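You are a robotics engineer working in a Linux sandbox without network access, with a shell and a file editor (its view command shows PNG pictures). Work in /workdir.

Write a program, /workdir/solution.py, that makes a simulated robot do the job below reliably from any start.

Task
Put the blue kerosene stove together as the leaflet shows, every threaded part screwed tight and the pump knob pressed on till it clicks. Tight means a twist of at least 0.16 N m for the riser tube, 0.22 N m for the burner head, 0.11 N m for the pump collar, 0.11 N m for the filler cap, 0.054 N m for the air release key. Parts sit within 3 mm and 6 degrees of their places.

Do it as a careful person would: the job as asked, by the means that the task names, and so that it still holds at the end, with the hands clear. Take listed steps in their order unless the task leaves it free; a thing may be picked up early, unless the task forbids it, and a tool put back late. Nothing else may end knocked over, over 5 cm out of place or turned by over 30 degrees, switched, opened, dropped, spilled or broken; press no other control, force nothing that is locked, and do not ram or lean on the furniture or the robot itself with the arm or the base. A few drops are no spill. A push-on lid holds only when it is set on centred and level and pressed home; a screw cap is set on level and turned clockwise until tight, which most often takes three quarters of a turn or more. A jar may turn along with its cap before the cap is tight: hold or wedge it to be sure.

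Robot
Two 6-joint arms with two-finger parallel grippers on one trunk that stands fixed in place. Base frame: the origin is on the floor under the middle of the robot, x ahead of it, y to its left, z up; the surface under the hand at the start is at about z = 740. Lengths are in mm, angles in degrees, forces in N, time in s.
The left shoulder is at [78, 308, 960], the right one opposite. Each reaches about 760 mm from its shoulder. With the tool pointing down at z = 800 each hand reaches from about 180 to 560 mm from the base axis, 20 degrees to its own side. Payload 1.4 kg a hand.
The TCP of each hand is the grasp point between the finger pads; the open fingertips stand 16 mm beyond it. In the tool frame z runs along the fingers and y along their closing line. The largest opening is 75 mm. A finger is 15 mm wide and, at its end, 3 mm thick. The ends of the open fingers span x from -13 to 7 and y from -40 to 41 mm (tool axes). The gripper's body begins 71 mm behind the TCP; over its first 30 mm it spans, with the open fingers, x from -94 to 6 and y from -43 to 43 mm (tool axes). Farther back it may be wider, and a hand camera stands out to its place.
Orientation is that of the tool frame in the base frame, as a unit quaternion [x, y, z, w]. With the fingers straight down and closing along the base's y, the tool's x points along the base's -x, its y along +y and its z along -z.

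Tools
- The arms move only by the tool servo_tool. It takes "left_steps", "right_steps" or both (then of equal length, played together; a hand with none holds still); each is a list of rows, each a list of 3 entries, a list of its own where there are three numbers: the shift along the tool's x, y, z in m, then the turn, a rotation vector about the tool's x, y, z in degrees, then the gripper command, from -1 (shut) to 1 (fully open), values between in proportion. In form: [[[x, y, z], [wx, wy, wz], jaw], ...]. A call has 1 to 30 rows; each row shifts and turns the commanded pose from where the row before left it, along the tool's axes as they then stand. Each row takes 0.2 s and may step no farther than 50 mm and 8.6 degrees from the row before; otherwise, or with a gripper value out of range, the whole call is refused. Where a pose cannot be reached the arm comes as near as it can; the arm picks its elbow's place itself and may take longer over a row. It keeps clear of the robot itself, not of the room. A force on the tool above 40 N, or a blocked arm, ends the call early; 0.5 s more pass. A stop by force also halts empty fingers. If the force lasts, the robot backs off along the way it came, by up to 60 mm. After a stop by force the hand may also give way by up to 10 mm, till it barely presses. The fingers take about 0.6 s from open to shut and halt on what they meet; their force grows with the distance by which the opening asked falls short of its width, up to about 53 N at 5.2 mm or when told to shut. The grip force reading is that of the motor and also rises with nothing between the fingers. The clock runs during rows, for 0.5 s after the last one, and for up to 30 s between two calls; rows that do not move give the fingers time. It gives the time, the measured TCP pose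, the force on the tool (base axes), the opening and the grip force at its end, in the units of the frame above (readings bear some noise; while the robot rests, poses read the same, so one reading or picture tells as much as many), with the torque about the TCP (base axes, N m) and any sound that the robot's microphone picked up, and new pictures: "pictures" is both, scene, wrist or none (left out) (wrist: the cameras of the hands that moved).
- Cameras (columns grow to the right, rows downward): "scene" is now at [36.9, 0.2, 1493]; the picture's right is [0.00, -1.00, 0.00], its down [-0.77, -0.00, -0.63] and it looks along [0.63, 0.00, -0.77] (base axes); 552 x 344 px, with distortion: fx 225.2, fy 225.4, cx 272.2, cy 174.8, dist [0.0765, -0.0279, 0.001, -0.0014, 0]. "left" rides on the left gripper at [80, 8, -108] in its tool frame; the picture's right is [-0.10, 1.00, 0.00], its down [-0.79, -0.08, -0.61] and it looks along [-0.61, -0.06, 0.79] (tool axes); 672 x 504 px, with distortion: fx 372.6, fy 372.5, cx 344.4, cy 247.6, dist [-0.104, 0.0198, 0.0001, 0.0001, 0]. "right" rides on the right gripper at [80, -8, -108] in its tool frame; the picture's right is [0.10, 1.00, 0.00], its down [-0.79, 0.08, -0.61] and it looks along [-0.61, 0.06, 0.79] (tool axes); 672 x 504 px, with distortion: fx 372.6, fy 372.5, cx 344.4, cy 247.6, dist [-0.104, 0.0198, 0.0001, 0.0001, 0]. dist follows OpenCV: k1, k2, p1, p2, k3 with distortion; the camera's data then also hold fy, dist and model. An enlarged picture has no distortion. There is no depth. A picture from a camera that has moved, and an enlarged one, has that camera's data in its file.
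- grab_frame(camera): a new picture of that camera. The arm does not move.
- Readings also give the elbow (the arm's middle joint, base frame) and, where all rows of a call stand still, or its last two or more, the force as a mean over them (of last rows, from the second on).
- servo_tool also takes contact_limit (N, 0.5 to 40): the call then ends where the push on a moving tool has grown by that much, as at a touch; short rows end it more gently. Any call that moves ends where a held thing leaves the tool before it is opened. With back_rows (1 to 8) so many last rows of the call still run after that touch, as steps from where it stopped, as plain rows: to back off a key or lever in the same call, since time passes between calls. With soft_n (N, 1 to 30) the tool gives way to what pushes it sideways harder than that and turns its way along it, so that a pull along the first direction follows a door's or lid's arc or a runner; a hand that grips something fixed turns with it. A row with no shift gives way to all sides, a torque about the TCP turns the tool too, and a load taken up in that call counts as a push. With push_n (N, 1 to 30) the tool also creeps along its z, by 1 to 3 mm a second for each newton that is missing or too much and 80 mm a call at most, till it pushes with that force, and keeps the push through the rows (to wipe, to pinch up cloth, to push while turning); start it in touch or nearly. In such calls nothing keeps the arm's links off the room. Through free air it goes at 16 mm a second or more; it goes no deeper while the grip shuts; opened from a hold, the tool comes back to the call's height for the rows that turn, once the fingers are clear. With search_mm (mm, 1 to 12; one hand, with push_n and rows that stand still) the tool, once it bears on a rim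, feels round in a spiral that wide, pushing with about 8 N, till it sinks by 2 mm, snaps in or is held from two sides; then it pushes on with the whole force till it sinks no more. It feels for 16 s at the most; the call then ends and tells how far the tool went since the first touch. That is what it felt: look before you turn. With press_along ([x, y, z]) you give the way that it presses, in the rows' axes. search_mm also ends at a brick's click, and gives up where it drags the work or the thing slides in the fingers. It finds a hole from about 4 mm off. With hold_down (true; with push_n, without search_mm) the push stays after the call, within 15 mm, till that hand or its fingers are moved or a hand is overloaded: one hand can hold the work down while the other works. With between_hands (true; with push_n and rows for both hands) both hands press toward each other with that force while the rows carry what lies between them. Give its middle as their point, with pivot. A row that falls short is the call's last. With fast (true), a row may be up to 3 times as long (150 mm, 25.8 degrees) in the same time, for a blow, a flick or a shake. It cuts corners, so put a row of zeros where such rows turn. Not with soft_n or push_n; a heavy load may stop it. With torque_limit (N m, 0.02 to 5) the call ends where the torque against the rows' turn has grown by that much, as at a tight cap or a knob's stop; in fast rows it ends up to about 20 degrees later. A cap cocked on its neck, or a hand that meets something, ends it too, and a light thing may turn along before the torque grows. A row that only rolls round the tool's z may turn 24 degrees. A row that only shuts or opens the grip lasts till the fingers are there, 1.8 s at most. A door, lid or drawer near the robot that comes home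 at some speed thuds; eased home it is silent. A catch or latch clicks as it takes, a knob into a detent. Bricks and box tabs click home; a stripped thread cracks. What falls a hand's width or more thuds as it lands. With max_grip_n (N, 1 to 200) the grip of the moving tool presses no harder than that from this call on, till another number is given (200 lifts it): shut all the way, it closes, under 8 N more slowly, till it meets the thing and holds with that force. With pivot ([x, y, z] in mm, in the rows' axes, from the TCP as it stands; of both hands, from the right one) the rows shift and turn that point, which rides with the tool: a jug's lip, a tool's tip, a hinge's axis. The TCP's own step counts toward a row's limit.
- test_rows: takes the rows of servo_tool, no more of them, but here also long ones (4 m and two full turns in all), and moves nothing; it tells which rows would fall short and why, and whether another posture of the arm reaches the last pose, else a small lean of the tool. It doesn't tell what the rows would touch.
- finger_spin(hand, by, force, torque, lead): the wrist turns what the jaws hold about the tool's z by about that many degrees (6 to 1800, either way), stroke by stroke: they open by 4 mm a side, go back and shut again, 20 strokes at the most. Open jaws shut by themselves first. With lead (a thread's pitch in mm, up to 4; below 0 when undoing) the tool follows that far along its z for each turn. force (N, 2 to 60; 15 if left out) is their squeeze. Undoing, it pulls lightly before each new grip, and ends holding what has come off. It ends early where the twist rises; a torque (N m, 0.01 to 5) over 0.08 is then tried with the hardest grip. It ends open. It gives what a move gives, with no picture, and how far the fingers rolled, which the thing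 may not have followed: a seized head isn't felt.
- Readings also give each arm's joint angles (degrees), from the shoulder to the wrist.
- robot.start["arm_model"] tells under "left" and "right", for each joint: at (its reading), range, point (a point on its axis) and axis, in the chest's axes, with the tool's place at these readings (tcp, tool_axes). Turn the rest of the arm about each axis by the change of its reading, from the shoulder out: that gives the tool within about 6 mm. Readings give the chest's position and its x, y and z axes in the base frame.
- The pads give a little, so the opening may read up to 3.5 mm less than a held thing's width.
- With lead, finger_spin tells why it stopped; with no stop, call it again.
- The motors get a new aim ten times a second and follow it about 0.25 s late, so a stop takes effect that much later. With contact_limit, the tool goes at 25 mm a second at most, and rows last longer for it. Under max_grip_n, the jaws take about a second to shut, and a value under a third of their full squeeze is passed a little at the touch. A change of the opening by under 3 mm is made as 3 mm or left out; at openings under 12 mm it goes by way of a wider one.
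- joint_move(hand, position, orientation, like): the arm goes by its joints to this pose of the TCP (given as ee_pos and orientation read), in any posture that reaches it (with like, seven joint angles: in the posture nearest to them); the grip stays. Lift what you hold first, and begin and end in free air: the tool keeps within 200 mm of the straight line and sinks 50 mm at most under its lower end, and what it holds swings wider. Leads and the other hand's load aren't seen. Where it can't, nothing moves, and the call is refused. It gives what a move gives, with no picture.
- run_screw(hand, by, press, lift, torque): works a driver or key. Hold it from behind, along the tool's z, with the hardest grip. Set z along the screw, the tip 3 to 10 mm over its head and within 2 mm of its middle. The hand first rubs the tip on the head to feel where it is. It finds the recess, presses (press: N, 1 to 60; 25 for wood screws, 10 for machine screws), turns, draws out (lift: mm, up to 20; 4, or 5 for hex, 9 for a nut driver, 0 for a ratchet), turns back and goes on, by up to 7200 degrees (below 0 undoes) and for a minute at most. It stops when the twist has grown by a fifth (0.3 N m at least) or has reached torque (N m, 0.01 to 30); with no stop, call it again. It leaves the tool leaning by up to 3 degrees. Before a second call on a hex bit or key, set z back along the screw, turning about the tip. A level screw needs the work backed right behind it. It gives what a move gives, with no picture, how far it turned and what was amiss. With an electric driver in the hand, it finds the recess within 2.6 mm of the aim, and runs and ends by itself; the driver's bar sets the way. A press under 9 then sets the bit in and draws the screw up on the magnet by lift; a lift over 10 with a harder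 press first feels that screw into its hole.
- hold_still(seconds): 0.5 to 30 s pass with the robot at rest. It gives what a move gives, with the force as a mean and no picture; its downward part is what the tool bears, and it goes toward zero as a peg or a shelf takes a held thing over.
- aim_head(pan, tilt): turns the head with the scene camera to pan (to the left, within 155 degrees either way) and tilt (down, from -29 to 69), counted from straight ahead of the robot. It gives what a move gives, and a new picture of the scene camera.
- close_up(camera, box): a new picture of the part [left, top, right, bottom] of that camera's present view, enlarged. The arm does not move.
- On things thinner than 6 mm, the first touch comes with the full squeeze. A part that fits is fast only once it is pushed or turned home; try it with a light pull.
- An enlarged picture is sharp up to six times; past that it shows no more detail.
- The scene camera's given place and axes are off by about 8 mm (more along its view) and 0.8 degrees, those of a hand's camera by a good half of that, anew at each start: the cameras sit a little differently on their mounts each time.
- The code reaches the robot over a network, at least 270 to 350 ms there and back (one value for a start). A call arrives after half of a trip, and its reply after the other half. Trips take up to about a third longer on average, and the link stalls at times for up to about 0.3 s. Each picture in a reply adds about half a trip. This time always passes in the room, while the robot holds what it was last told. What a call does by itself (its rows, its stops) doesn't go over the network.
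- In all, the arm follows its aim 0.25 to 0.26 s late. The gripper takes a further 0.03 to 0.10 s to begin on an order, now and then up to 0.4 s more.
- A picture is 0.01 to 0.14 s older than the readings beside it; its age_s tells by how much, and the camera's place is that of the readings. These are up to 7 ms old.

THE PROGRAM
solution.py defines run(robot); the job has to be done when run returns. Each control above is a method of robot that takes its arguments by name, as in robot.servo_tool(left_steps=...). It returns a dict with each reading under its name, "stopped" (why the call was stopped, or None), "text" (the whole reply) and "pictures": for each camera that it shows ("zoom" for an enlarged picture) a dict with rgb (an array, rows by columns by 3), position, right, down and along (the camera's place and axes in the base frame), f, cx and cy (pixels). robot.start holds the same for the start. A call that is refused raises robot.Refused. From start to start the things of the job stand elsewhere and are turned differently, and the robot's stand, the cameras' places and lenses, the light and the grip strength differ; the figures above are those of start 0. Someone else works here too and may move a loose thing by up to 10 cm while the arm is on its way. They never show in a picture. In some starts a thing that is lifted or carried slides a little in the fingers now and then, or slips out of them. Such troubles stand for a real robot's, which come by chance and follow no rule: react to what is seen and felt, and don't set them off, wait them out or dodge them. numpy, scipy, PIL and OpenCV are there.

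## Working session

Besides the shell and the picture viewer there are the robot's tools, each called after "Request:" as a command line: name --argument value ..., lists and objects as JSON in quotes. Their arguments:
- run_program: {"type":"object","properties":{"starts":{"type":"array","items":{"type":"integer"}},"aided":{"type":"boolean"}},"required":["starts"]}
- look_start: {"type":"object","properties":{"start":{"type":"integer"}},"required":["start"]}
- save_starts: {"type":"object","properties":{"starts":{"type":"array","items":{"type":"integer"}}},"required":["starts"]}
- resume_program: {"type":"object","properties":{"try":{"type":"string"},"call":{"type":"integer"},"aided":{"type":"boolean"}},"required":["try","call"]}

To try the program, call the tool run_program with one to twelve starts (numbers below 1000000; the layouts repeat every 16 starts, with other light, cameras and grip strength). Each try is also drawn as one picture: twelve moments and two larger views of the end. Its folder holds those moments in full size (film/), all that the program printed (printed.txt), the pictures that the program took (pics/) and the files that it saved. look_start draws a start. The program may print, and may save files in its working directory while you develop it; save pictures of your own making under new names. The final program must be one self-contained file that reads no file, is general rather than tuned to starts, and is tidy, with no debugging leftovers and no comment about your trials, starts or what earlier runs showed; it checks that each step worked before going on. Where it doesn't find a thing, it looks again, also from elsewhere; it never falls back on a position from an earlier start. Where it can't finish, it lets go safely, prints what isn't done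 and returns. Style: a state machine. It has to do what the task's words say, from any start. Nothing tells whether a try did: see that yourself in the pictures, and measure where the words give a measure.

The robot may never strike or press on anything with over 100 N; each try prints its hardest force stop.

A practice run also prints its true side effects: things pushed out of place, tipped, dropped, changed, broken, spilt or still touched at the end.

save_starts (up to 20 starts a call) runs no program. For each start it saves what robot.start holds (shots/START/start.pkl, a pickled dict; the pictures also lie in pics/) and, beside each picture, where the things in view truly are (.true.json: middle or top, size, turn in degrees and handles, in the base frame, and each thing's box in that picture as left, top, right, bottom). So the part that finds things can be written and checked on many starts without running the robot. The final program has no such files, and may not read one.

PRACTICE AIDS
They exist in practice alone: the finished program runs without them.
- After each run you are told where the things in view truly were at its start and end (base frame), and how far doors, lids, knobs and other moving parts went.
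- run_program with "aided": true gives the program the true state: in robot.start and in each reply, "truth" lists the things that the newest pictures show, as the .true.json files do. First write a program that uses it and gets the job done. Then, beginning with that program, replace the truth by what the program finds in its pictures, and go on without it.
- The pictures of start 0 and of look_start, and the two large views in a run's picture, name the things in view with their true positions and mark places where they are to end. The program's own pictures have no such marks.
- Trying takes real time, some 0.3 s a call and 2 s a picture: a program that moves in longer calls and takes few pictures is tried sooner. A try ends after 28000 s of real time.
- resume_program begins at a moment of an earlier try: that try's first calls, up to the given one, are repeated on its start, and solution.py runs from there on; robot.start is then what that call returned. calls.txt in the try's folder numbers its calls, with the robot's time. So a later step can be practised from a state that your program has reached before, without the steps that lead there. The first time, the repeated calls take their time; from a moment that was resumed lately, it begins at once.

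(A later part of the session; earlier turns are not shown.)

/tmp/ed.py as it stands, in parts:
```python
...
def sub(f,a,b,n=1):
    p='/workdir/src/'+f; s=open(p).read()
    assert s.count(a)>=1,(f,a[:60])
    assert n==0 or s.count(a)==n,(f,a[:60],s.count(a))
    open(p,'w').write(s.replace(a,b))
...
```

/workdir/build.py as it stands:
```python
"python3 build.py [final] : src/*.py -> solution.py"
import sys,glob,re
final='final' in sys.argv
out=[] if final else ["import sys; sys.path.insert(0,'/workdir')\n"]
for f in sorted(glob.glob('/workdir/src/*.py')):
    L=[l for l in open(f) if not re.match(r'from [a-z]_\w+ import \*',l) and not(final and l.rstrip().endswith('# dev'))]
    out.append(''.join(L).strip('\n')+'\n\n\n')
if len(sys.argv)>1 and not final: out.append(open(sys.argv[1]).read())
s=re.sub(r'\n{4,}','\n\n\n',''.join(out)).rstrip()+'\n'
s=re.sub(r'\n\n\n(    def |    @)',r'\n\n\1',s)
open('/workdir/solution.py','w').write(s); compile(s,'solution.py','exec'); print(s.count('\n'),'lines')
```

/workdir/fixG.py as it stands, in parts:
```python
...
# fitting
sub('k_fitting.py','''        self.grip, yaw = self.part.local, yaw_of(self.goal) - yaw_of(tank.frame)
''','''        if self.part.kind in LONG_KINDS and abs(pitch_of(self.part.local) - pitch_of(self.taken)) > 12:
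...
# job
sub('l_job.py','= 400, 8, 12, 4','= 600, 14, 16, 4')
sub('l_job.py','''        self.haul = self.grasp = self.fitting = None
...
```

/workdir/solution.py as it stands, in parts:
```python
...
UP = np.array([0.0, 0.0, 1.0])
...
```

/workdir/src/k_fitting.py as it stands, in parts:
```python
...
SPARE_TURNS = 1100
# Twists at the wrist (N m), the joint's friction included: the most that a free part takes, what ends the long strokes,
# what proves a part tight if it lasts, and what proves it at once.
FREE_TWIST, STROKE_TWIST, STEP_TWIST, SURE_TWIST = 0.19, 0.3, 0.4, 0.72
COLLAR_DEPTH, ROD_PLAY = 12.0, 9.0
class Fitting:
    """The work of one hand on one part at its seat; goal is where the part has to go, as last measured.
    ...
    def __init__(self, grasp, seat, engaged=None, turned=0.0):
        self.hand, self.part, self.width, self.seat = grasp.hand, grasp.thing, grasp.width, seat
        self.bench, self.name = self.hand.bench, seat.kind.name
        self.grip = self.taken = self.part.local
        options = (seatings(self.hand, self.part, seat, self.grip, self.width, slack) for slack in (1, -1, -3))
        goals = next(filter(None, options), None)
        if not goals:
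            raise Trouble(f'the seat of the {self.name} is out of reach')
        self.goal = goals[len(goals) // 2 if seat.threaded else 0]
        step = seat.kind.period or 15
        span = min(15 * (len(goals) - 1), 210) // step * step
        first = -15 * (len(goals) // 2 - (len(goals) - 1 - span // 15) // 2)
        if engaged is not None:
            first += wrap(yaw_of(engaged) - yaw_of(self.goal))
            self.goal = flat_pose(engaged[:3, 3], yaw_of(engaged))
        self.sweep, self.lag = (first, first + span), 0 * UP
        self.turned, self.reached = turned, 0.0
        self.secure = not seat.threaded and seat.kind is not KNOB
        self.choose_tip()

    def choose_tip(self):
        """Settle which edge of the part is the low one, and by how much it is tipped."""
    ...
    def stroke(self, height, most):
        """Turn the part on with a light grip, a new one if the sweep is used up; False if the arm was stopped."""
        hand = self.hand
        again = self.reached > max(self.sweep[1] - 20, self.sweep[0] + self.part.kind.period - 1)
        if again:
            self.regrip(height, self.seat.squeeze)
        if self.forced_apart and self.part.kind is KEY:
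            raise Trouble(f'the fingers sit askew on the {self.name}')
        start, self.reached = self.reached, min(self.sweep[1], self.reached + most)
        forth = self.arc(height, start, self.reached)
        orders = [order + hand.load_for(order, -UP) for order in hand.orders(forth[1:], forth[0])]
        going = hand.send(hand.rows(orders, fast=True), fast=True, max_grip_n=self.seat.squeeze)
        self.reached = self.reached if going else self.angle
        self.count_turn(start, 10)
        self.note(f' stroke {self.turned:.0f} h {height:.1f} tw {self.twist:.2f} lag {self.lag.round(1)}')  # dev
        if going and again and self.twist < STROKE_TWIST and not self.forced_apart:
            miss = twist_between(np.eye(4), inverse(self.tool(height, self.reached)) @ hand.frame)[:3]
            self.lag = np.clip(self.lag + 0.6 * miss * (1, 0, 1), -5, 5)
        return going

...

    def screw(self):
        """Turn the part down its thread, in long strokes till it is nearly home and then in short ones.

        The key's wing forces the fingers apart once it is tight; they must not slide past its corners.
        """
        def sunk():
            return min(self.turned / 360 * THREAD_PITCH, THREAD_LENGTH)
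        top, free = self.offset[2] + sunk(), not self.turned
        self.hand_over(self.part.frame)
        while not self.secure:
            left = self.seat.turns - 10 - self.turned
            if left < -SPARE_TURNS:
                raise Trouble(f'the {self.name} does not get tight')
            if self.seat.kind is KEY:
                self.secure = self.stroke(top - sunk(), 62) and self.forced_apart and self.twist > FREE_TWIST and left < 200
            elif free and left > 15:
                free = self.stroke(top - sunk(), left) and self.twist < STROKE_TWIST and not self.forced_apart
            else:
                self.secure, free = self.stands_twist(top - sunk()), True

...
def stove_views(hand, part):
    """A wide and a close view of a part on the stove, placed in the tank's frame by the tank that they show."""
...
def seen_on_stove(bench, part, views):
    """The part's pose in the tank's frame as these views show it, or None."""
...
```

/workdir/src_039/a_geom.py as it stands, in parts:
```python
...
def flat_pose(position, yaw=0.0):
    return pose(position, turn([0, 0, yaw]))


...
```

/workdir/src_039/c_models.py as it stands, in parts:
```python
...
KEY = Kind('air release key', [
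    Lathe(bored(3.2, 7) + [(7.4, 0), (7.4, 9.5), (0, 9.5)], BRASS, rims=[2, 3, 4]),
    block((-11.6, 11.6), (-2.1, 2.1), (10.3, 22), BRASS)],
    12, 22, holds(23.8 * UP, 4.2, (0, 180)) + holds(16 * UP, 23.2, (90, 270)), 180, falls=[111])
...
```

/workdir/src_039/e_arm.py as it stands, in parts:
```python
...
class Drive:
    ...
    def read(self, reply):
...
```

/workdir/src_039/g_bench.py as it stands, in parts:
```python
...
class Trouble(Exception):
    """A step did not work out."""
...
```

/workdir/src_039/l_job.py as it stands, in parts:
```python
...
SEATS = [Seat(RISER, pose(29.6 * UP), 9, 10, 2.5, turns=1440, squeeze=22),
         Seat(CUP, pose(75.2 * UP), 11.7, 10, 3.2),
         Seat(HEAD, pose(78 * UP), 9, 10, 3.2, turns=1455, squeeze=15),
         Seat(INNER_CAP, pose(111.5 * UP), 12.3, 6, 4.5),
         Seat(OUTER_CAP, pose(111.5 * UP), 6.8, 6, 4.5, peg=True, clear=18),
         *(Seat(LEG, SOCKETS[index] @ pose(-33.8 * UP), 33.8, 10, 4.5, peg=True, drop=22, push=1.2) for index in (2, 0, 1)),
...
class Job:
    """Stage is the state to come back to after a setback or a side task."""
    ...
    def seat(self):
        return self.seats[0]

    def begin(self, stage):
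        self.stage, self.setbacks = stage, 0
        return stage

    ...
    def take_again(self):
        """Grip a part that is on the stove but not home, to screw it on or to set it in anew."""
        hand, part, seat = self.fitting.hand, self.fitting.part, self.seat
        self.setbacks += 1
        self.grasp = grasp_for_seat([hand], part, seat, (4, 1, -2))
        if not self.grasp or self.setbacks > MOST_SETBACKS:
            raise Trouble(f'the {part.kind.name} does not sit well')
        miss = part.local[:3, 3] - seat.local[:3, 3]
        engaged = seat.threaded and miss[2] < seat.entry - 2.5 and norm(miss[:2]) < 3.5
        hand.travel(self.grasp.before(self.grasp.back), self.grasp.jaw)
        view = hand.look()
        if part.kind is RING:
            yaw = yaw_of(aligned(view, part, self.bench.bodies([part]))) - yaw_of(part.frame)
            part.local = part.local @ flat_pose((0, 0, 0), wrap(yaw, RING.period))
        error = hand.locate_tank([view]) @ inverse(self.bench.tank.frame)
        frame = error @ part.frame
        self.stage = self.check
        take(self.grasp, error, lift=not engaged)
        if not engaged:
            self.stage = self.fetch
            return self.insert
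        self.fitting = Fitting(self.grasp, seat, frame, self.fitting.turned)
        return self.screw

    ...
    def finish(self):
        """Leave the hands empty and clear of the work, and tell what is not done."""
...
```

```bash
cd /workdir && cat mont.py; cat src/e_arm.py
```

```text
import sys, cv2, numpy as np
def mont(files,out,cols=2,scale=1.0,label=True):
    ims=[cv2.imread(f) if isinstance(f,str) else f for f in files]
    ims=[cv2.resize(i,None,fx=scale,fy=scale,interpolation=cv2.INTER_CUBIC if scale>1 else cv2.INTER_AREA) if scale!=1 else i.copy() for i in ims]
    h=max(i.shape[0] for i in ims); w=max(i.shape[1] for i in ims)
    rows=(len(ims)+cols-1)//cols
    M=np.zeros((rows*h,cols*w,3),np.uint8)
    for k,i in enumerate(ims):
        if label and isinstance(files[k],str): cv2.putText(i,files[k].split('/')[-1][:-4],(2,12),0,0.4,(0,255,255),1)
        M[k//cols*h:k//cols*h+i.shape[0],k%cols*w:k%cols*w+i.shape[1]]=i
    cv2.imwrite(out,M)
if __name__=='__main__':
    mont(sys.argv[4:],sys.argv[1],int(sys.argv[2]),float(sys.argv[3]))
from d_chain import *

SIDES = {'left': 1, 'right': -1}
STIFFNESS = vec(80, 80, 80, 10, 10, 10) * 1000 * math.pi / 180
USUAL_FRICTION = vec(0.4, 1.5, 1.3, 1.1, 1.05, 0.8)
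TRAILING, MOST_SAG = vec(0, 0, 0, 0.4, 0.4, 0.4), 6.0
SHOULDER_ONLY, WRIST_ONLY = vec(0, 1, 0, 0, 0, 0), vec(0, 0, 0, 1, 1, 0)


def read_pose(reply, side):
    return pose(reply[side + '_ee_pos'], Rotation.from_quat(reply[side + '_orientation']).as_matrix())


class Drive:
    """Moves the joints of one arm along given paths, leading each joint by the friction that it has shown."""

    def __init__(self, robot, side):
        self.robot, self.side, self.sign = robot, side, SIDES[side]
        model = robot.start['arm_model'][side]
        self.base = vec(*model['point'][0][:2], model['point'][1][2]) + robot.start['chest position']
        self.joints, self.sounds = None, ''
        self.play = np.zeros(6)
        self.read(robot.start)
        self.halt()
        self.sag, self.friction = vec(0, 0, -0.5, 0.3, 0, 0), USUAL_FRICTION.copy()
        self.jaw, self.adrift = 75.0, False

    def read(self, reply):
        self.reply = reply
        self.sounds += reply.get('heard') or ''
        angles = np.array(reply[self.side + '_joint angles'])[[0, 1, 3, 4, 5, 6]] - vec(0, 0, 0, 0, 90, 0)
        angles *= vec(-self.sign, 1, 1, 1, self.sign, -self.sign)
        tool = tool_at(self.base, angles)
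        shifts, axes = joint_twists(self.base, angles, tool[:3, 3])
        slopes = np.vstack([np.radians(shifts.T) * 0.5, axes.T * 0.8, np.eye(6)])
        gap = twist_between(tool, read_pose(reply, self.side)) * vec(0.5, 0.5, 0.5, 0.8, 0.8, 0.8)
        joints = angles + np.linalg.lstsq(slopes, np.r_[gap, np.zeros(6)], rcond=None)[0]
        if self.joints is not None:
            self.play = np.clip(self.play + (joints - self.joints) / 0.15, -1, 1)
        self.joints = joints
        self.width = reply[self.side + '_grip_width']

    def load_for(self, joints, force, point=0 * UP):
        """By how much the motors must lead for a point of the tool to give this force (N)."""
        return joint_twists(self.base, joints, apply(tool_at(self.base, joints), point))[0] @ force / STIFFNESS

    def force_for(self, shift):
        """The force that would move the free tool by shift."""
        shifts, _ = joint_twists(self.base, self.joints, tool_at(self.base, self.joints)[:3, 3])
        return np.linalg.solve(np.radians(shifts.T / STIFFNESS) @ shifts, shift)

    def orders(self, path, start=None):
        """Motor orders that take the joints along path; each joint is led by its friction, the way it has to go."""
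        at = before = self.joints if start is None else start
        orders = []
        for index, joints in enumerate(path):
            moving = abs(joints - at) > 0.04
            self.way = np.where(moving, np.sign(joints - at), self.way)
            pace = (joints - before) * TRAILING * (index < len(path) - 1)
            orders.append(joints + self.sag + self.way * self.friction + pace)
            at, before = np.where(moving, joints, at), joints
        return orders

    def rows(self, orders, jaw=None, counts=None, fast=False):
        rows = []
        self.jaw = self.jaw if jaw is None else jaw
        orders = np.clip(orders, LOWEST - 3.5, HIGHEST + 3.5)
        for order, count in zip(orders, self.row_counts(orders, fast) if counts is None else counts):
            for part in np.linspace(self.order, order, count + 1)[1:]:
                aim = tool_at(self.base, part)
                step = twist_between(np.eye(4), inverse(self.aim) @ aim)
                rows.append([(step[:3] / 1000).tolist(), step[3:].tolist(), float(np.clip(self.jaw / 37.5 - 1, -1, 1))])
                self.aim = aim
            self.order = order
        return rows

    def row_counts(self, orders, fast=False):
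        aims = [self.aim] + [tool_at(self.base, order) for order in orders]
        steps = [twist_between(*pair) / (3 if fast else 1) for pair in zip(aims, aims[1:])]
        return [int(max(norm(step[:3]) / 45, norm(step[3:]) / 8)) + 1 for step in steps]

    def send(self, rows, **options):
        return play_rows({self: rows}, **options)

    def jump(self, joints):
        """Go to joints by the robot's own planning, which also sets the commanded pose anew."""
        tool = tool_at(self.base, joints)
        self.read(self.robot.joint_move(hand=self.side, position=tool[:3, 3].tolist(),
                                        orientation=Rotation.from_matrix(tool[:3, :3]).as_quat().tolist(),
                                        like=list(self.reply[self.side + '_joint angles'])))
        self.order, self.aim, self.way, self.adrift = joints, tool, np.zeros(6), False

    def anchor(self):
        """Get the commanded pose in hand again, after the robot has changed it by itself."""
        try:
            self.jump(np.clip(self.joints + self.sag, LOWEST - 3.5, HIGHEST + 3.5))
        except self.robot.Refused as refusal:
            DEV.say('anchor refused', str(refusal)[:150])  # dev
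            self.adrift = True

    def halt(self):
        self.order, self.aim, self.way = self.joints, tool_at(self.base, self.joints), np.zeros(6)

    def learn_sag(self, change):
        self.sag = np.clip(self.sag + change, -MOST_SAG, MOST_SAG)

    def follow(self, path, jaw=None, fast=False):
        """Go along a path through free air, and learn from where the joints come to rest."""
        start = self.joints
        before = ([start] + path)[-2]
        easing = [0.25 * before + 0.75 * path[-1]] if abs(path[-1] - before).max() > 1.5 else []
        orders = self.orders(path[:-1] + easing + path[-1:])
        if self.send(self.rows(orders + orders[-1:] * (3 if fast else 1), jaw, fast=fast), fast=fast):
            miss = np.clip(path[-1] - self.joints, -1.5, 1.5) * (abs(self.joints - start) > 0.5)
            self.learn_sag(0.4 * miss)
            self.friction = np.clip(self.friction + 0.3 * miss * self.way, 0.4 * USUAL_FRICTION, 1.6 * USUAL_FRICTION)

    def press(self, path, force):
        """Go along a path on which the tool may meet something, and end pressing down with force."""
        orders = self.orders(path + path[-1:])
        shares = ramp(np.arange(len(orders)), len(orders) - 3, len(orders) - 1)
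        load = self.load_for(path[-1], -force * UP)
        self.send(self.rows([order + share * load for order, share in zip(orders, shares)]))

    def bear(self, path, force, point):
        """Go along a path while a point of the tool bears on something with force."""
        orders = [order + self.load_for(joints, force, point) for order, joints in zip(self.orders(path), path)]
        self.send(self.rows(orders))

    def point_wrist(self, joints):
        """Move the shoulder, then bring the wrist up to its angles from below; the other joints rest."""
        rest = self.joints + self.sag
        move = (joints - self.joints) * SHOULDER_ONLY
        ahead, lead = (joints - self.joints) * WRIST_ONLY, self.friction * WRIST_ONLY
        lifted = rest + move + np.sign(move) * self.friction
        back = np.minimum(ahead, 0) - 0.5 * WRIST_ONLY - lead
        orders = [lifted + self.way * lead] * bool(move.any())
        orders += [lifted + wrist for wrist in (back, back, ahead + lead - 0.3 * WRIST_ONLY, ahead + lead, ahead + lead)]
        if self.send(self.rows(orders + [rest + move + ahead + 0.4 * lead])):
            self.learn_sag(0.8 * np.clip(joints - self.joints, -0.6, 0.6) * WRIST_ONLY)
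            self.way = 0.4 * WRIST_ONLY

    def land(self, joints, force, point):
        """Lower the shoulder alone to its angle, and on till a point of the tool bears on something with force."""
        start = self.order + (self.joints + self.sag + 0.8 * self.friction - self.order) * SHOULDER_ONLY
        end = self.order + (joints + self.sag + self.friction - self.order) * SHOULDER_ONLY
        load = self.load_for(joints, -force * UP, point)
        self.send(self.rows([start, (start + end) / 2, end, end + 0.4 * load]))
        self.way[1] = 1
        for _ in range(4):
            before = self.joints[1]
            self.send(self.rows([self.order + 0.6 * load * SHOULDER_ONLY] * 2))
            DEV.say('  land', (self.joints[1] - before) / (0.6 * load[1]), (self.joints - joints)[1])  # dev
            if self.joints[1] - before < 0.25 * load[1] and self.joints[1] > joints[1] - 0.35:
                break

    def urge(self, rest, forces, point):
        """From the motor orders rest, push a point of the tool sideways with each of the forces in turn."""
        loads = [self.load_for(self.joints, force, point) for force in forces]
        self.send(self.rows([rest + load + np.tanh(load / 0.3) * self.friction * WRIST_ONLY for load in loads]))

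    def creep(self, joints):
        """Make up for the little by which the joints have missed."""
        miss, lead = joints - self.joints, self.order - self.joints - self.sag
        onward = np.sign(miss) * lead > 0.6 * self.friction
        order = np.where(onward, self.order + miss, joints + self.sag + 0.9 * np.sign(miss) * self.friction)
        order = np.where(abs(miss) > 0.1, order, self.order)
        self.way = np.where(abs(miss) > 0.1, np.sign(miss), self.way)
        self.send(self.rows([order, order]))


def play_rows(rows_of, **options):
    """Play the rows of one arm or of both together; False if a stop has ended them."""
    robot, count = next(iter(rows_of)).robot, max(len(rows) for rows in rows_of.values())
    for first in range(0, count, 30):
        steps = {arm.side + '_steps': rows[first:first + 30] for arm, rows in rows_of.items()}
        try:
            reply = robot.servo_tool(**steps, **options)
        except robot.Refused:
            for arm in rows_of:
                arm.halt()
                arm.anchor()
            raise
        cut_short = reply['stopped'] or next((key for key in reply if 'out of reach' in key), None)
        for arm in rows_of:
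            arm.read(reply)
            if cut_short:
                arm.halt()
            if cut_short or arm.adrift and first + 30 >= count:
                arm.anchor()
        if cut_short:
            return False
    return True
```

```bash
cd /workdir && for d in runs/03[48]_* runs/029_*; do [ -f $d/dev.txt ] && awk -v n=$d '/===== air release key/{k=1} /===== pump plunger/{k=0} k&&/ stroke /{a[++i]=$0} END{if(i>1){print n; print "   " a[i-1]; print "   " a[i]}}' $d/dev.txt; done | sed 's/ lag \[[^]]*\]//' | cut -c1-150 | head -110
```

```text
runs/034_start542
   1329s c646 p121  stroke 1037 h -1.3 tw 0.07 [-.91 1.0 -.39] .32 4.4 (T [165.4 -30.8] 124.0 147.0 162.0 0)
   1332s c647 p121  stroke 1099 h -1.5 tw 0.40 [3.8 -.09 .71] .99 8.1 (T [165.4 -30.8] 124.0 146.0 118.0 0)
runs/034_start551
   1215s c566 p102  stroke 1037 h -1.7 tw 0.10 [-.96 1.4 -2.0] 1.1 4.4 (T [164.8 -31.7] 125.0 147.0 165.0 0)
   1218s c567 p102  stroke 1099 h -1.9 tw 0.41 [3.7 .64 -1.1] .99 8.1 (T [164.8 -31.7] 124.0 146.0 119.0 0)
runs/034_start553
   1133s c513 p97  stroke 1037 h -1.1 tw 0.07 [-1.5 .07 -1.4] .13 4.4 (T [164.2 -32.4] 124.0 147.0 -16.0 0)
   1136s c514 p97  stroke 1099 h -1.3 tw 0.27 [2.0 .48 -.57] .91 7.4 (T [164.2 -32.4] 124.0 146.0 -61.0 0)
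runs/034_start554
   1073s c479 p96  stroke 1037 h -2.4 tw 0.02 [-1.3 -1.4 -1.7] .58 4.4 (T [164.8 -31.1] 124.0 147.0 -15.0 0)
   1076s c480 p96  stroke 1099 h -2.5 tw 0.36 [1.8 -.41 -.70] .71 8.3 (T [164.8 -31.1] 124.0 146.0 -59.0 0)
runs/034_start555
   1277s c582 p101  stroke 1037 h -0.0 tw 0.09 [-1.1 -.63 -.80] .30 4.4 (T [164.3 -31.4] 124.0 147.0 164.0 0)
   1279s c583 p101  stroke 1099 h -0.2 tw 0.40 [-.28 1.0 -.34] .65 9.2 (T [164.3 -31.4] 124.0 146.0 120.0 0)
runs/034_start556
   1312s c630 p123  stroke 1037 h -1.5 tw 0.07 [-1.1 -.62 -1.9] .34 4.5 (T [164.8 -31.7] 124.0 147.0 -16.0 0)
   1314s c631 p123  stroke 1099 h -1.7 tw 0.37 [.78 .10 -1.9] .75 8.5 (T [164.8 -31.7] 124.0 146.0 -60.0 0)
runs/034_start557
   1127s c534 p104  stroke 1037 h -1.3 tw 0.12 [-1.1 .18 -1.8] .70 4.4 (T [164.8 -31.1] 124.0 147.0 -15.0 0)
   1129s c535 p104  stroke 1099 h -1.5 tw 0.24 [2.7 .66 -1.0] 1.2 7.7 (T [164.8 -31.1] 124.0 146.0 -60.0 0)
runs/034_start559
   1429s c658 p121  stroke 1037 h -2.0 tw 0.07 [-1.8 .46 -2.6] .46 4.4 (T [164.8 -31.1] 124.0 147.0 -16.0 0)
   1432s c659 p121  stroke 1099 h -2.2 tw 0.32 [2.2 1.7 -1.1] .74 7.7 (T [164.8 -31.1] 124.0 146.0 -61.0 0)
runs/034_start560
   1160s c530 p105  stroke 1037 h -0.7 tw 0.12 [-.70 1.5 -.80] .09 4.5 (T [164.8 -30.7] 124.0 147.0 163.0 0)
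   1163s c531 p105  stroke 1099 h -0.8 tw 0.36 [2.4 1.3 -.84] .86 8.1 (T [164.8 -30.7] 124.0 146.0 119.0 0)
runs/034_start561
   1076s c506 p98  stroke 62 h 2.7 tw 0.10 [.94 .91 5.2] .62 4.3 (T [162.5 -36.3] 130.0 153.0 -122.0 1)
   1078s c507 p98  stroke 75 h 2.5 tw 0.07 [1.3 1.6 5.2] .57 4.3 (T [161.5 -36.3] 130.0 153.0 -135.0 2)
runs/038_start550
   1446s c673 p128  stroke 1037 h -0.2 tw 0.07 [-.74 -.25 .89] .92 4.3 (T [165.3 -30.4] 124.0 147.0 -16.0 0)
   1448s c674 p128  stroke 1099 h -0.4 tw 0.32 [2.1 -.01 1.8] .46 7.9 (T [165.3 -30.4] 124.0 146.0 -60.0 0)
runs/038_start552
   1116s c522 p97  stroke 1037 h -2.8 tw 0.07 [-.82 -.34 -2.8] .51 4.6 (T [164.8 -30.7] 124.0 147.0 -17.0 0)
   1118s c523 p97  stroke 1099 h -2.9 tw 0.45 [2.6 .11 -1.8] .85 7.4 (T [164.8 -30.7] 124.0 146.0 -61.0 0)
runs/038_start561
   1178s c539 p98  stroke 1037 h -2.9 tw 0.08 [-2.0 .59 -2.8] .40 4.3 (T [164.9 -31.5] 124.0 147.0 -17.0 0)
   1181s c540 p98  stroke 1099 h -3.1 tw 0.34 [1.6 .98 -1.2] .77 7.5 (T [164.9 -31.5] 124.0 146.0 -61.0 0)
runs/038_start562
   1196s c545 p94  stroke 1037 h -1.7 tw 0.08 [-.44 .41 -.71] .72 4.3 (T [164.8 -31.7] 125.0 147.0 164.0 0)
   1198s c546 p94  stroke 1099 h -1.9 tw 0.36 [4.0 -.59 -.54] 1.6 7.9 (T [164.8 -31.7] 124.0 146.0 119.0 0)
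runs/038_start563
   1635s c841 p313  stroke 1037 h -2.6 tw 0.10 [-.42 -.07 -2.1] .26 4.5 (T [164.8 -31.1] 124.0 147.0 163.0 0)
   1637s c842 p313  stroke 1099 h -2.8 tw 0.37 [3.0 -.16 -.76] .79 8.4 (T [164.8 -31.1] 124.0 146.0 119.0 0)
runs/038_start566
   2295s c1120 p153  stroke 1037 h 0.0 tw 0.05 [-1.0 .36 .64] .13 4.4 (T [164.3 -31.4] 124.0 147.0 -16.0 0)
   2298s c1121 p153  stroke 1099 h -0.1 tw 0.34 [1.4 .62 1.00] .81 8.3 (T [164.3 -31.4] 124.0 146.0 -60.0 0)
runs/038_start567
   1226s c544 p105  stroke 1037 h -2.7 tw 0.05 [-1.0 -.55 -2.7] .43 4.4 (T [165.8 -30.7] 124.0 147.0 164.0 0)
   1228s c545 p105  stroke 1099 h -2.9 tw 0.47 [2.1 -1.1 -1.6] 1.1 8.7 (T [165.8 -30.7] 124.0 146.0 119.0 0)
runs/038_start568
   1760s c838 p145  stroke 1037 h -1.8 tw 0.08 [-.39 .31 -1.6] .65 4.6 (T [164.8 -30.7] 125.0 147.0 -16.0 0)
   1762s c839 p145  stroke 1099 h -1.9 tw 0.40 [2.2 .81 -.54] .33 7.0 (T [164.8 -30.7] 124.0 146.0 -61.0 0)
runs/038_start569
   1204s c572 p108  stroke 1037 h -0.4 tw 0.12 [-.77 -.08 -.13] .46 4.5 (T [165.3 -31.4] 125.0 147.0 -16.0 0)
   1206s c573 p108  stroke 1099 h -0.6 tw 0.54 [2.7 .67 .50] .33 7.3 (T [165.3 -31.4] 124.0 146.0 -60.0 0)
runs/038_start570
   1788s c866 p133  stroke 1037 h -1.4 tw 0.05 [.49 .15 -1.9] .23 4.6 (T [164.1 -32.0] 124.0 147.0 -16.0 0)
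   1790s c867 p133  stroke 1099 h -1.5 tw 0.38 [4.6 .04 -.86] 1.2 7.8 (T [164.1 -32.0] 124.0 146.0 -60.0 0)
runs/029_start527
   1217s c549 p101  stroke 1037 h -2.4 tw 0.18 [-1.3 .18 -2.1] .66 4.5 (T [164.4 -30.8] 124.0 147.0 -15.0 0)
   1219s c550 p101  stroke 1099 h -2.6 tw 0.45 [2.2 .30 -.69] .72 7.8 (T [164.4 -30.8] 124.0 146.0 -60.0 0)
runs/029_start533
   1310s c581 p103  stroke 1037 h -0.1 tw 0.09 [-2.3 -1.2 -.39] .98 4.3 (T [165.5 -30.3] 124.0 147.0 -30.0 0)
   1313s c582 p103  stroke 1099 h -0.3 tw 0.39 [-.42 -.26 -.08] .62 8.4 (T [165.5 -30.3] 124.0 146.0 -74.0 0)
runs/029_start539
   1194s c550 p101  stroke 1037 h -0.4 tw 0.19 [-1.0 .64 -.02] .22 4.6 (T [165.3 -30.4] 124.0 147.0 -18.0 0)
   1196s c551 p101  stroke 1099 h -0.5 tw 0.32 [2.7 1.0 .25] .84 7.6 (T [165.3 -30.4] 124.0 146.0 -61.0 0)
runs/029_start541
   1293s c615 p110  stroke 1047 h -2.5 tw 0.33 [-.11 -.57 -1.9] .23 4.5 (T [164.8 -32.1] 124.0 147.0 164.0 0)
   1295s c616 p110  stroke 1109 h -2.7 tw 0.85 [1.8 .11 -1.7] .84 7.9 (T [164.8 -32.1] 124.0 146.0 120.0 0)
runs/029_start542
   1392s c655 p107  stroke 1999 h 2.3 tw 0.58 [-.92 -1.5 2.9] .65 4.4 (T [164.9 -30.1] 124.0 147.0 100.0 0)
   1394s c656 p107  stroke 2055 h 2.3 tw 0.89 [-.51 .52 3.3] .86 6.3 (T [164.9 -30.1] 124.0 146.0 54.0 0)
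runs/029_start543
   1157s c543 p105  stroke 1037 h -2.1 tw 0.21 [-.95 .65 -1.7] .34 4.5 (T [165.4 -30.8] 124.0 147.0 -16.0 0)
   1160s c544 p105  stroke 1099 h -2.3 tw 0.37 [2.6 1.2 -.37] 1.1 7.0 (T [165.4 -30.8] 124.0 146.0 -60.0 0)
runs/029_start544
   1276s c585 p104  stroke 1037 h -1.3 tw 0.31 [-.57 .13 -1.1] .31 4.4 (T [164.8 -30.3] 124.0 147.0 -16.0 0)
   1279s c586 p104  stroke 1099 h -1.5 tw 0.43 [2.6 -.25 -.99] .67 7.5 (T [164.8 -30.3] 124.0 146.0 -60.0 0)
runs/029_start545
   1519s c722 p110  stroke 1036 h -1.5 tw 0.26 [.37 -.16 -1.5] .39 4.4 (T [164.8 -31.1] 124.0 147.0 -16.0 0)
   1521s c723 p110  stroke 1098 h -1.7 tw 0.51 [2.1 1.1 -.55] .85 8.3 (T [164.8 -31.1] 124.0 146.0 -60.0 0)
runs/029_start546
   1253s c578 p102  stroke 1037 h -1.8 tw 0.15 [-.91 .38 -1.8] .37 4.4 (T [164.8 -30.3] 124.0 147.0 165.0 0)
   1256s c579 p102  stroke 1099 h -1.9 tw 0.62 [1.4 -1.6 -2.1] .97 9.1 (T [164.8 -30.3] 124.0 146.0 121.0 0)
runs/029_start547
   1190s c527 p96  stroke 1037 h -1.1 tw 0.21 [-1.2 -.52 -1.5] .57 4.4 (T [164.8 -31.1] 124.0 147.0 163.0 0)
   1193s c528 p96  stroke 1099 h -1.3 tw 0.43 [1.3 .89 -.51] .61 8.4 (T [164.8 -31.1] 124.0 146.0 119.0 0)
runs/029_start548
   1088s c510 p96  stroke 1037 h -0.2 tw 0.30 [-.31 -.69 -1.3] .58 4.6 (T [164.3 -32.0] 124.0 147.0 164.0 0)
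   1091s c511 p96  stroke 1099 h -0.4 tw 0.51 [2.7 .23 -1.1] .83 8.1 (T [164.3 -32.0] 124.0 146.0 120.0 0)
runs/029_start549
   1267s c580 p111  stroke 1037 h -1.5 tw 0.15 [-1.3 .57 -1.0] .29 4.5 (T [165.8 -30.7] 124.0 147.0 163.0 0)
   1269s c581 p111  stroke 1099 h -1.7 tw 0.54 [2.3 -.59 -.75] .98 9.3 (T [165.8 -30.7] 124.0 146.0 119.0 0)
```

```bash
cd /workdir && python3 - <<'E'
from ed import *
sub('k_fitting.py',"""        if self.forced_apart and self.part.kind is KEY:
            raise Trouble(f'the fingers sit askew on the {self.name}')
        start, self.reached = self.reached, min(self.sweep[1], self.reached + most)
""","""        self.gripped, start, self.reached = hand.width, self.reached, min(self.sweep[1], self.reached + most)
""",1)
sub('k_fitting.py',"""        self.turned, self.reached = turned, 0.0
""","""        self.turned, self.reached, self.gripped = turned, 0.0, self.width
""",1)
sub('k_fitting.py','''    def screw(self):
        """Turn the part down its thread, in long strokes till it is nearly home and then in short ones.

        The key's wing forces the fingers apart once it is tight; they must not slide past its corners.
        """
''','''    def wing_resists(self, height, left):
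        """Turn the key on; True once it is so tight that its wing forces the fingers apart.

        Near the end the strokes are short, so that the fingers do not slide past the wing's corners.
        """
        going, width = self.stroke(height, 62 if left > 70 else 24), self.hand.width
        if going and left < 200 and width > max(self.gripped, self.width) + 1.5:
            return True
        if self.forced_apart and (left >= 200 or width > self.width + 6):
            raise Trouble(f'the fingers sit askew on the {self.name}')
        return False

    def screw(self):
        """Turn the part down its thread, in long strokes till it is nearly home and then in short ones."""
''',1)
sub('k_fitting.py',"""self.secure = self.stroke(top - sunk(), 62) and self.forced_apart and self.twist > FREE_TWIST and left < 200""","""self.secure = self.wing_resists(top - sunk(), left)""",1)
sub('k_fitting.py',"""# Twists at the wrist (N m), the joint's friction included: the most that a free part takes, what ends the long strokes,
# what proves a part tight if it lasts, and what proves it at once.
FREE_TWIST, STROKE_TWIST, STEP_TWIST, SURE_TWIST = 0.19, 0.3, 0.4, 0.72""","""# Twists at the wrist (N m), the joint's friction included: what ends the long strokes, what proves a part tight
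# if it lasts, and what proves it at once.
STROKE_TWIST, STEP_TWIST, SURE_TWIST = 0.3, 0.4, 0.72""",1)
sub('l_job.py',"Fitting(self.grasp, seat, frame, self.fitting.turned)","Fitting(self.grasp, seat, frame, min(self.fitting.turned, seat.turns))",1)
E
grep -n FREE_TWIST src/*.py
cat > xp6.py <<'E'
import traceback, devlog, os
def run(robot):
    devlog.Log.limit=3000; robot=DEV.begin(robot); job=Job(robot); R=np.random.default_rng(DEV.start)
    job.seats=list(SEATS[9:11]); job.reviewed=True
    init=Fitting.__init__
    def shifted_init(s,grasp,seat,engaged=None,turned=0.0):
        init(s,grasp,seat,engaged,turned)
        if seat.kind is KEY and engaged is None:
            d=float(R.uniform(s.sweep[0]+5,s.sweep[1]-5)); DEV.say('PHASE',d,s.sweep)
            s.goal=s.goal@flat_pose(0*UP,-d); s.sweep=(s.sweep[0]-d,s.sweep[1]-d); s.choose_tip()
    Fitting.__init__=shifted_init
    try:
        job.run()
        for k,err in enumerate((14,-14,25,0)):
            DEV.say('RETAKE',err)
            part=job.fitting.part; job.fitted.remove(part); job.seats.append(job.fitting.seat); job.fitting.secure=False
            job.stage=job.check; job.setbacks=0
            seen=seen_on_stove(job.bench,part,stove_views(job.fitting.hand,part))
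            part.local=(part.local if seen is None else seen)@flat_pose(0*UP,err)
            state=job.take_again()
            if k==3:
                DEV.say('OLD STROKE'); job.fitting.stroke(0,62); state=job.release
            job.stage=state; job.run()
        job.finish()
    except devlog.Cut: DEV.say('CUT')
    except Exception: DEV.say(traceback.format_exc())
E
python3 build.py xp6.py && OMP_NUM_THREADS=1 timeout 300 python3 mock.py 2 | tail -12; grep -n "RETAKE\|PHASE\|SETBACK\|Traceback\|Error" runs/mock_start2/dev.txt | head -20
```

```text
3118 lines
2 sim 515 pics 39 cpu 35 MB 875
137:307s c155 p33 PHASE -55.5 (-105 75)
236:506s c257 p39 RETAKE 14
242:515s c264 p42 Traceback (most recent call last):
```

```bash
cd /workdir && sed -n 137,260p runs/mock_start2/dev.txt | cut -c1-170 | grep -v "stroke [0-9][0-9][0-9] \| land \|wrist" | tail -60
```

```text
350s c179 p35  landed [-2.7 -1.3 3.1] 5.7 2.7 -
352s c180 p35   shove 1.0 4.4 -.50 .15 -
354s c181 p35   shove 2.0 4.4 -.81 .14 -
356s c182 p35  settled [-1.3 -1.7 3.1] 6.6 2.7 -
358s c183 p35  upright [-.45 -.87 3.2] .07 2.7 -
362s c184 p35  wobbled [-2.3 -1.8 3.2] .81 2.7 -
362s c184 p35 try 2
373s c191 p35  landed [-1.9 -2.8 3.1] 5.7 2.7 -
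375s c192 p35   shove 1.0 4.7 .33 .16 -
377s c193 p35   shove 2.0 4.7 .24 .15 -
379s c194 p35  settled [-1.1 -1.8 3.1] 6.7 2.7 -
381s c195 p35  upright [-.33 -.90 3.2] .04 2.7 -
384s c196 p35  wobbled [-2.3 -1.8 3.2] .77 2.7 -
388s c200 p37 in hand [.30 -1.6 -.05 .39 .27 -.37] 1.0 .67 100
388s c200 p37 sight tank 5 [-.18 .19 -.02 .08 .05 -.03] 1.0 810
388s c200 p37 measured [-1.3 .99 25.0] 6.9 2.7 -
388s c200 p37 try 3
399s c207 p37  landed [-2.5 -2.0 3.1] 5.7 2.7 -
401s c208 p37   shove 1.0 4.6 -.08 .16 -
403s c209 p37   shove 2.0 4.6 -.20 .15 -
405s c210 p37  settled [-1.3 -1.8 3.2] 6.7 2.7 -
407s c211 p37  upright [-.29 -.81 3.2] .01 2.7 -
411s c212 p37  wobbled [-2.5 -1.7 3.2] .74 2.7 -
411s c212 p37 try 4
422s c218 p37  landed [-2.8 -1.0 5.8] 6.6 2.7 -
424s c219 p37   shove 1.0 2.5 .63 -2.4 -
426s c220 p37   shove 2.0 4.0 -.55 -2.5 -
428s c221 p37  settled [-2.6 -.80 3.2] 7.0 2.7 -
431s c222 p37  upright [-1.8 .54 3.2] .37 2.7 -
431s c222 p37 STATE screw
433s c223 p37  stroke 62 h 3.2 tw 0.14 lag [0. 0. 0.] [-.56 -.36 3.2] .46 2.7 -
487s c245 p37  stroke 1034 h 0.5 tw 0.13 lag [-1.3  0.  -2.8] [.43 -1.9 .99] .80 2.7 -
493s c247 p37  stroke 1058 h 0.3 tw 0.11 lag [-1.3  0.  -2.8] [-2.2 -1.2 .28] .90 2.7 -
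494s c248 p37  stroke 1082 h 0.2 tw 0.11 lag [-1.1  0.  -2.8] [-1.6 -.51 .41] 1.2 2.7 -
496s c249 p37  stroke 1106 h 0.2 tw 0.11 lag [-1.1  0.  -2.8] [-.80 .12 .38] 1.6 2.7 -
498s c250 p37  stroke 1130 h 0.1 tw 0.11 lag [-1.1  0.  -2.8] [.57 1.4 .46] 1.6 2.7 -
500s c251 p37  stroke 1154 h 0.0 tw 0.15 lag [-1.1  0.  -2.8] [.34 -.45 .47] .43 2.7 -
501s c252 p37  stroke 1178 h -0.0 tw 0.53 lag [-1.1  0.  -2.8] [.45 -2.9 .43] .56 9 -
501s c252 p37 STATE release
506s c255 p37 STATE check
506s c257 p39 sight tank 5 [-.02 -.11 -.31 -.02 -.02 .06] 1.0 926
506s c257 p39 SITS air release key 2 [.12 -.11 .13 .12 -.44 -1.5] 1.0 34 -
506s c257 p39 STATE tick_off
506s c257 p39 STATE fetch
506s c257 p39 RETAKE 14
506s c259 p41 sight tank 5 [-.00 -.04 -.19 -.01 -.02 .04] 1.0 926
506s c259 p41 SITS air release key 2 [.12 -.11 .14 .11 -.44 -1.5] 1.0 34 -
510s c261 p42 sight tank 5 [.41 -.02 .10 .05 .04 -.14] 1.0 437
514s c263 p42 place_at ([.54 -1.1 -.03])
515s c264 p42 shut 9 [.38 -1.2 -2.7] -
515s c264 p42 Traceback (most recent call last):
  File "/workdir/solution.py", line 3112, in run
    state=job.take_again()
  File "/workdir/solution.py", line 3000, in take_again
    take(self.grasp, error, lift=not engaged)
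    ~~~~^^^^^^^^^^^^^^^^^^^^^^^^^^^^^^^^^^^^^
  File "/workdir/solution.py", line 2085, in take
    raise Trouble(f'the fingers have missed the {part.kind.name}')
<run_path>.Trouble: the fingers have missed the air release key
```

```bash
cd /workdir && python3 - <<'E'
s=open('xp6.py').read()
a=s.index("            state=job.take_again()"); b=s.index("        job.finish()")
s=s[:a]+'''            def once():
                job.stage=job.check; state=job.take_again()
                if k==3:
                    DEV.say('OLD STROKE'); job.fitting.stroke(0,62); job.fitting.stroke(0,62); job.fitting.secure=True; return job.release
                return state
            job.stage=once; job.run()
            if job.seats: break
'''+s[b:]
s=s.replace("(14,-14,25,0)","(7,-7,16,0)")
open('xp6.py','w').write(s)
E
python3 build.py xp6.py
```

```text
3121 lines
```

Request:
run_program --starts '[576,577,584,585,557]' --aided true

```text
start 576: the program ran to its end; ended at 566 s after 267 calls; force stops 0; side effects: none; picture: runs/040_start576/film.png
truly, at the start (base frame, mm): stove tank middle [518.0, 37.0, 801.0], turned -97.0 degrees; priming cup middle [452.0, -246.0, 746.0], turned -87.0 degrees; inner burner cap middle [618.0, -169.0, 749.0], turned -102.0 degrees; outer burner cap middle [583.0, -254.0, 754.0], turned -79.0 degrees; stove leg middle [402.0, 407.0, 827.0], turned -170.0 degrees; stove leg middle [411.0, 358.0, 827.0], turned -170.0 degrees; stove leg middle [419.0, 309.0, 827.0], turned -170.0 degrees; pot ring middle [617.0, 382.0, 750.0], turned -77.0 degrees; pump plunger middle [413.0, 257.0, 800.0], turned -80.0 degrees; riser tube middle [443.0, -183.0, 769.0], turned -75.0 degrees; burner head middle [435.0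, -328.0, 763.0], turned -77.0 degrees; pump collar middle [522.0, -309.0, 747.0], turned -69.0 degrees; pump knob middle [679.0, -345.0, 751.0], turned -121.0 degrees; filler cap middle [401.0, 504.0, 752.0], turned -72.0 degrees; air release key middle [548.0, -362.0, 751.0], turned -83.0 degrees; stove leg rack middle [412.0, 333.0, 759.0], turned -80.0 degrees
truly, at the end (base frame, mm): stove tank middle [309.0, -28.0, 801.0], turned -90.0 degrees; priming cup middle [452.0, -246.0, 746.0], turned -87.0 degrees; inner burner cap middle [618.0, -169.0, 749.0], turned -102.0 degrees; outer burner cap middle [583.0, -254.0, 754.0], turned -79.0 degrees; stove leg middle [402.0, 407.0, 827.0], turned -170.0 degrees; stove leg middle [411.0, 358.0, 827.0], turned -170.0 degrees; stove leg middle [419.0, 309.0, 827.0], turned -170.0 degrees; pot ring middle [617.0, 382.0, 750.0], turned -77.0 degrees; pump plunger middle [413.0, 257.0, 800.0], turned -80.0 degrees; riser tube middle [443.0, -183.0, 769.0], turned -75.0 degrees; burner head middle [435.0, -328.0, 763.0], turned -77.0 degrees; pump collar middle [522.0, -309.0, 747.0], turned -69.0 degrees; pump knob middle [679.0, -345.0, 751.0], turned -121.0 degrees; filler cap middle [278.0, -124.0, 858.0], turned 166.0 degrees; air release key middle [278.0, -124.0, 875.0], turned 173.0 degrees; stove leg rack middle [412.0, 333.0, 759.0], turned -80.0 degrees
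Setback: the fingers have missed the air release key
The stove is put together.

start 577: the program ran to its end; ended at 775 s after 408 calls; force stops 0; side effects: none; picture: runs/040_start577/film.png
truly, at the start (base frame, mm): stove tank middle [636.0, 47.0, 801.0], turned -81.0 degrees; priming cup middle [365.0, -123.0, 746.0], turned -126.0 degrees; inner burner cap middle [431.0, -87.0, 749.0], turned -101.0 degrees; outer burner cap middle [624.0, -228.0, 754.0], turned -97.0 degrees; stove leg middle [427.0, 372.0, 827.0], turned 180.0 degrees; stove leg middle [427.0, 322.0, 827.0], turned 180.0 degrees; stove leg middle [427.0, 272.0, 827.0], turned 180.0 degrees; pot ring middle [637.0, 366.0, 750.0], turned -90.0 degrees; pump plunger middle [412.0, 222.0, 800.0], turned -90.0 degrees; riser tube middle [434.0, -144.0, 769.0], turned -106.0 degrees; burner head middle [380.0, -266.0, 763.0], turned -121.0 degrees; pump collar middle [489.0, -199.0, 747.0], turned -122.0 degrees; pump knob middle [597.0, -328.0, 751.0], turned -73.0 degrees; filler cap middle [480.0, 526.0, 752.0], turned -79.0 degrees; air release key middle [537.0, -380.0, 751.0], turned -123.0 degrees; stove leg rack middle [424.0, 297.0, 759.0], turned -90.0 degrees
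truly, at the end (base frame, mm): stove tank middle [339.0, -30.0, 801.0], turned -86.0 degrees; priming cup middle [319.0, -372.0, 746.0], turned -147.0 degrees; inner burner cap middle [438.0, -402.0, 749.0], turned -145.0 degrees; outer burner cap middle [624.0, -228.0, 754.0], turned -97.0 degrees; stove leg middle [427.0, 372.0, 827.0], turned 180.0 degrees; stove leg middle [427.0, 322.0, 827.0], turned 180.0 degrees; stove leg middle [427.0, 272.0, 827.0], turned 180.0 degrees; pot ring middle [637.0, 366.0, 750.0], turned -90.0 degrees; pump plunger middle [412.0, 222.0, 800.0], turned -90.0 degrees; riser tube middle [482.0, -296.0, 769.0], turned -140.0 degrees; burner head middle [380.0, -266.0, 763.0], turned -121.0 degrees; pump collar middle [489.0, -199.0, 747.0], turned -122.0 degrees; pump knob middle [597.0, -328.0, 751.0], turned -73.0 degrees; filler cap middle [314.0, -128.0, 858.0], turned -107.0 degrees; air release key middle [314.0, -128.0, 875.0], turned -158.0 degrees; stove leg rack middle [424.0, 297.0, 759.0], turned -90.0 degrees
Setback: the fingers sit askew on the air release key
Setback: the fingers have missed the air release key
Setback: the fingers have missed the air release key
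Setback: the fingers have missed the air release key
Setback: the fingers have missed the air release key
Setback: the fingers have missed the air release key
Setback: the fingers have missed the air release key
Setback: the air release key has slipped in the fingers
Setback: the fingers have missed the air release key
The stove is put together.

start 584: the program ran to its end; ended at 533 s after 252 calls; force stops 0; side effects: none; picture: runs/040_start584/film.png
truly, at the start (base frame, mm): stove tank middle [553.0, 38.0, 801.0], turned -85.0 degrees; priming cup middle [481.0, -222.0, 746.0], turned -82.0 degrees; inner burner cap middle [647.0, -211.0, 749.0], turned -77.0 degrees; outer burner cap middle [553.0, -233.0, 754.0], turned -101.0 degrees; stove leg middle [447.0, 422.0, 827.0], turned 165.0 degrees; stove leg middle [435.0, 374.0, 827.0], turned 165.0 degrees; stove leg middle [422.0, 325.0, 827.0], turned 165.0 degrees; pot ring middle [620.0, 336.0, 750.0], turned -72.0 degrees; pump plunger middle [395.0, 281.0, 800.0], turned -105.0 degrees; riser tube middle [407.0, -160.0, 769.0], turned -84.0 degrees; burner head middle [409.0, -226.0, 763.0], turned -79.0 degrees; pump collar middle [514.0, -306.0, 747.0], turned -63.0 degrees; pump knob middle [658.0, -344.0, 751.0], turned -116.0 degrees; filler cap middle [550.0, 473.0, 752.0], turned -99.0 degrees; air release key middle [591.0, -301.0, 751.0], turned -67.0 degrees; stove leg rack middle [426.0, 350.0, 759.0], turned -105.0 degrees
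truly, at the end (base frame, mm): stove tank middle [337.0, -24.0, 801.0], turned -89.0 degrees; priming cup middle [481.0, -222.0, 746.0], turned -82.0 degrees; inner burner cap middle [647.0, -211.0, 749.0], turned -77.0 degrees; outer burner cap middle [553.0, -233.0, 754.0], turned -101.0 degrees; stove leg middle [447.0, 422.0, 827.0], turned 165.0 degrees; stove leg middle [435.0, 374.0, 827.0], turned 165.0 degrees; stove leg middle [422.0, 325.0, 827.0], turned 165.0 degrees; pot ring middle [620.0, 336.0, 750.0], turned -72.0 degrees; pump plunger middle [395.0, 281.0, 800.0], turned -105.0 degrees; riser tube middle [339.0, -316.0, 769.0], turned -161.0 degrees; burner head middle [409.0, -226.0, 763.0], turned -79.0 degrees; pump collar middle [514.0, -306.0, 747.0], turned -63.0 degrees; pump knob middle [658.0, -344.0, 751.0], turned -116.0 degrees; filler cap middle [307.0, -121.0, 858.0], turned -172.0 degrees; air release key middle [307.0, -121.0, 875.0], turned -30.0 degrees; stove leg rack middle [426.0, 350.0, 759.0], turned -105.0 degrees
The stove is put together.

start 585: the program ran to its end; ended at 584 s after 283 calls; force stops 0; side effects: none; picture: runs/040_start585/film.png
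truly, at the start (base frame, mm): stove tank middle [514.0, 34.0, 801.0], turned -91.0 degrees; priming cup middle [358.0, -139.0, 746.0], turned -127.0 degrees; inner burner cap middle [528.0, -219.0, 749.0], turned -106.0 degrees; outer burner cap middle [579.0, -263.0, 754.0], turned -92.0 degrees; stove leg middle [446.0, 420.0, 827.0], turned -176.0 degrees; stove leg middle [450.0, 370.0, 827.0], turned -176.0 degrees; stove leg middle [453.0, 320.0, 827.0], turned -176.0 degrees; pot ring middle [607.0, 296.0, 750.0], turned -90.0 degrees; pump plunger middle [442.0, 269.0, 800.0], turned -86.0 degrees; riser tube middle [450.0, -163.0, 769.0], turned -98.0 degrees; burner head middle [391.0, -292.0, 763.0], turned -76.0 degrees; pump collar middle [530.0, -356.0, 747.0], turned -90.0 degrees; pump knob middle [688.0, -223.0, 751.0], turned -80.0 degrees; filler cap middle [618.0, 496.0, 752.0], turned -97.0 degrees; air release key middle [468.0, -268.0, 751.0], turned -86.0 degrees; stove leg rack middle [449.0, 345.0, 759.0], turned -86.0 degrees
truly, at the end (base frame, mm): stove tank middle [325.0, -18.0, 801.0], turned -87.0 degrees; priming cup middle [306.0, -389.0, 746.0], turned 132.0 degrees; inner burner cap middle [528.0, -219.0, 749.0], turned -106.0 degrees; outer burner cap middle [579.0, -263.0, 754.0], turned -92.0 degrees; stove leg middle [446.0, 420.0, 827.0], turned -176.0 degrees; stove leg middle [450.0, 370.0, 827.0], turned -176.0 degrees; stove leg middle [453.0, 320.0, 827.0], turned -176.0 degrees; pot ring middle [607.0, 296.0, 750.0], turned -90.0 degrees; pump plunger middle [442.0, 269.0, 800.0], turned -86.0 degrees; riser tube middle [450.0, -163.0, 769.0], turned -98.0 degrees; burner head middle [391.0, -292.0, 763.0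], turned -76.0 degrees; pump collar middle [530.0, -356.0, 747.0], turned -90.0 degrees; pump knob middle [688.0, -223.0, 751.0], turned -80.0 degrees; filler cap middle [300.0, -116.0, 858.0], turned 175.0 degrees; air release key middle [300.0, -116.0, 875.0], turned -96.0 degrees; stove leg rack middle [449.0, 345.0, 759.0], turned -86.0 degrees
Setback: the air release key has slipped in the fingers
Setback: the fingers have missed the air release key
The stove is put together.

start 557: the program ran to its end; ended at 578 s after 288 calls; force stops 0; side effects: none; picture: runs/040_start557/film.png
truly, at the start (base frame, mm): stove tank middle [576.0, 35.0, 801.0], turned -95.0 degrees; priming cup middle [391.0, -206.0, 746.0], turned -54.0 degrees; inner burner cap middle [541.0, -165.0, 749.0], turned -73.0 degrees; outer burner cap middle [568.0, -236.0, 754.0], turned -99.0 degrees; stove leg middle [394.0, 404.0, 827.0], turned 168.0 degrees; stove leg middle [384.0, 355.0, 827.0], turned 168.0 degrees; stove leg middle [374.0, 306.0, 827.0], turned 168.0 degrees; pot ring middle [554.0, 332.0, 750.0], turned -95.0 degrees; pump plunger middle [349.0, 260.0, 800.0], turned -102.0 degrees; riser tube middle [398.0, -139.0, 769.0], turned -89.0 degrees; burner head middle [487.0, -322.0, 763.0], turned -81.0 degrees; pump collar middle [459.0, -244.0, 747.0], turned -85.0 degrees; pump knob middle [733.0, -267.0, 751.0], turned -125.0 degrees; filler cap middle [479.0, 540.0, 752.0], turned -91.0 degrees; air release key middle [590.0, -389.0, 751.0], turned -103.0 degrees; stove leg rack middle [377.0, 331.0, 759.0], turned -102.0 degrees
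truly, at the end (base frame, mm): stove tank middle [318.0, -21.0, 801.0], turned -87.0 degrees; priming cup middle [391.0, -206.0, 746.0], turned -54.0 degrees; inner burner cap middle [541.0, -165.0, 749.0], turned -73.0 degrees; outer burner cap middle [568.0, -236.0, 754.0], turned -99.0 degrees; stove leg middle [394.0, 404.0, 827.0], turned 168.0 degrees; stove leg middle [384.0, 355.0, 827.0], turned 168.0 degrees; stove leg middle [374.0, 306.0, 827.0], turned 168.0 degrees; pot ring middle [554.0, 332.0, 750.0], turned -95.0 degrees; pump plunger middle [349.0, 260.0, 800.0], turned -102.0 degrees; riser tube middle [317.0, -297.0, 769.0], turned -80.0 degrees; burner head middle [487.0, -322.0, 763.0], turned -81.0 degrees; pump collar middle [459.0, -244.0, 747.0], turned -85.0 degrees; pump knob middle [733.0, -267.0, 751.0], turned -125.0 degrees; filler cap middle [292.0, -119.0, 858.0], turned 150.0 degrees; air release key middle [292.0, -119.0, 875.0], turned 173.0 degrees; stove leg rack middle [377.0, 331.0, 759.0], turned -102.0 degrees
Setback: the fingers have missed the air release key
Setback: the fingers have missed the air release key
The stove is put together.
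```

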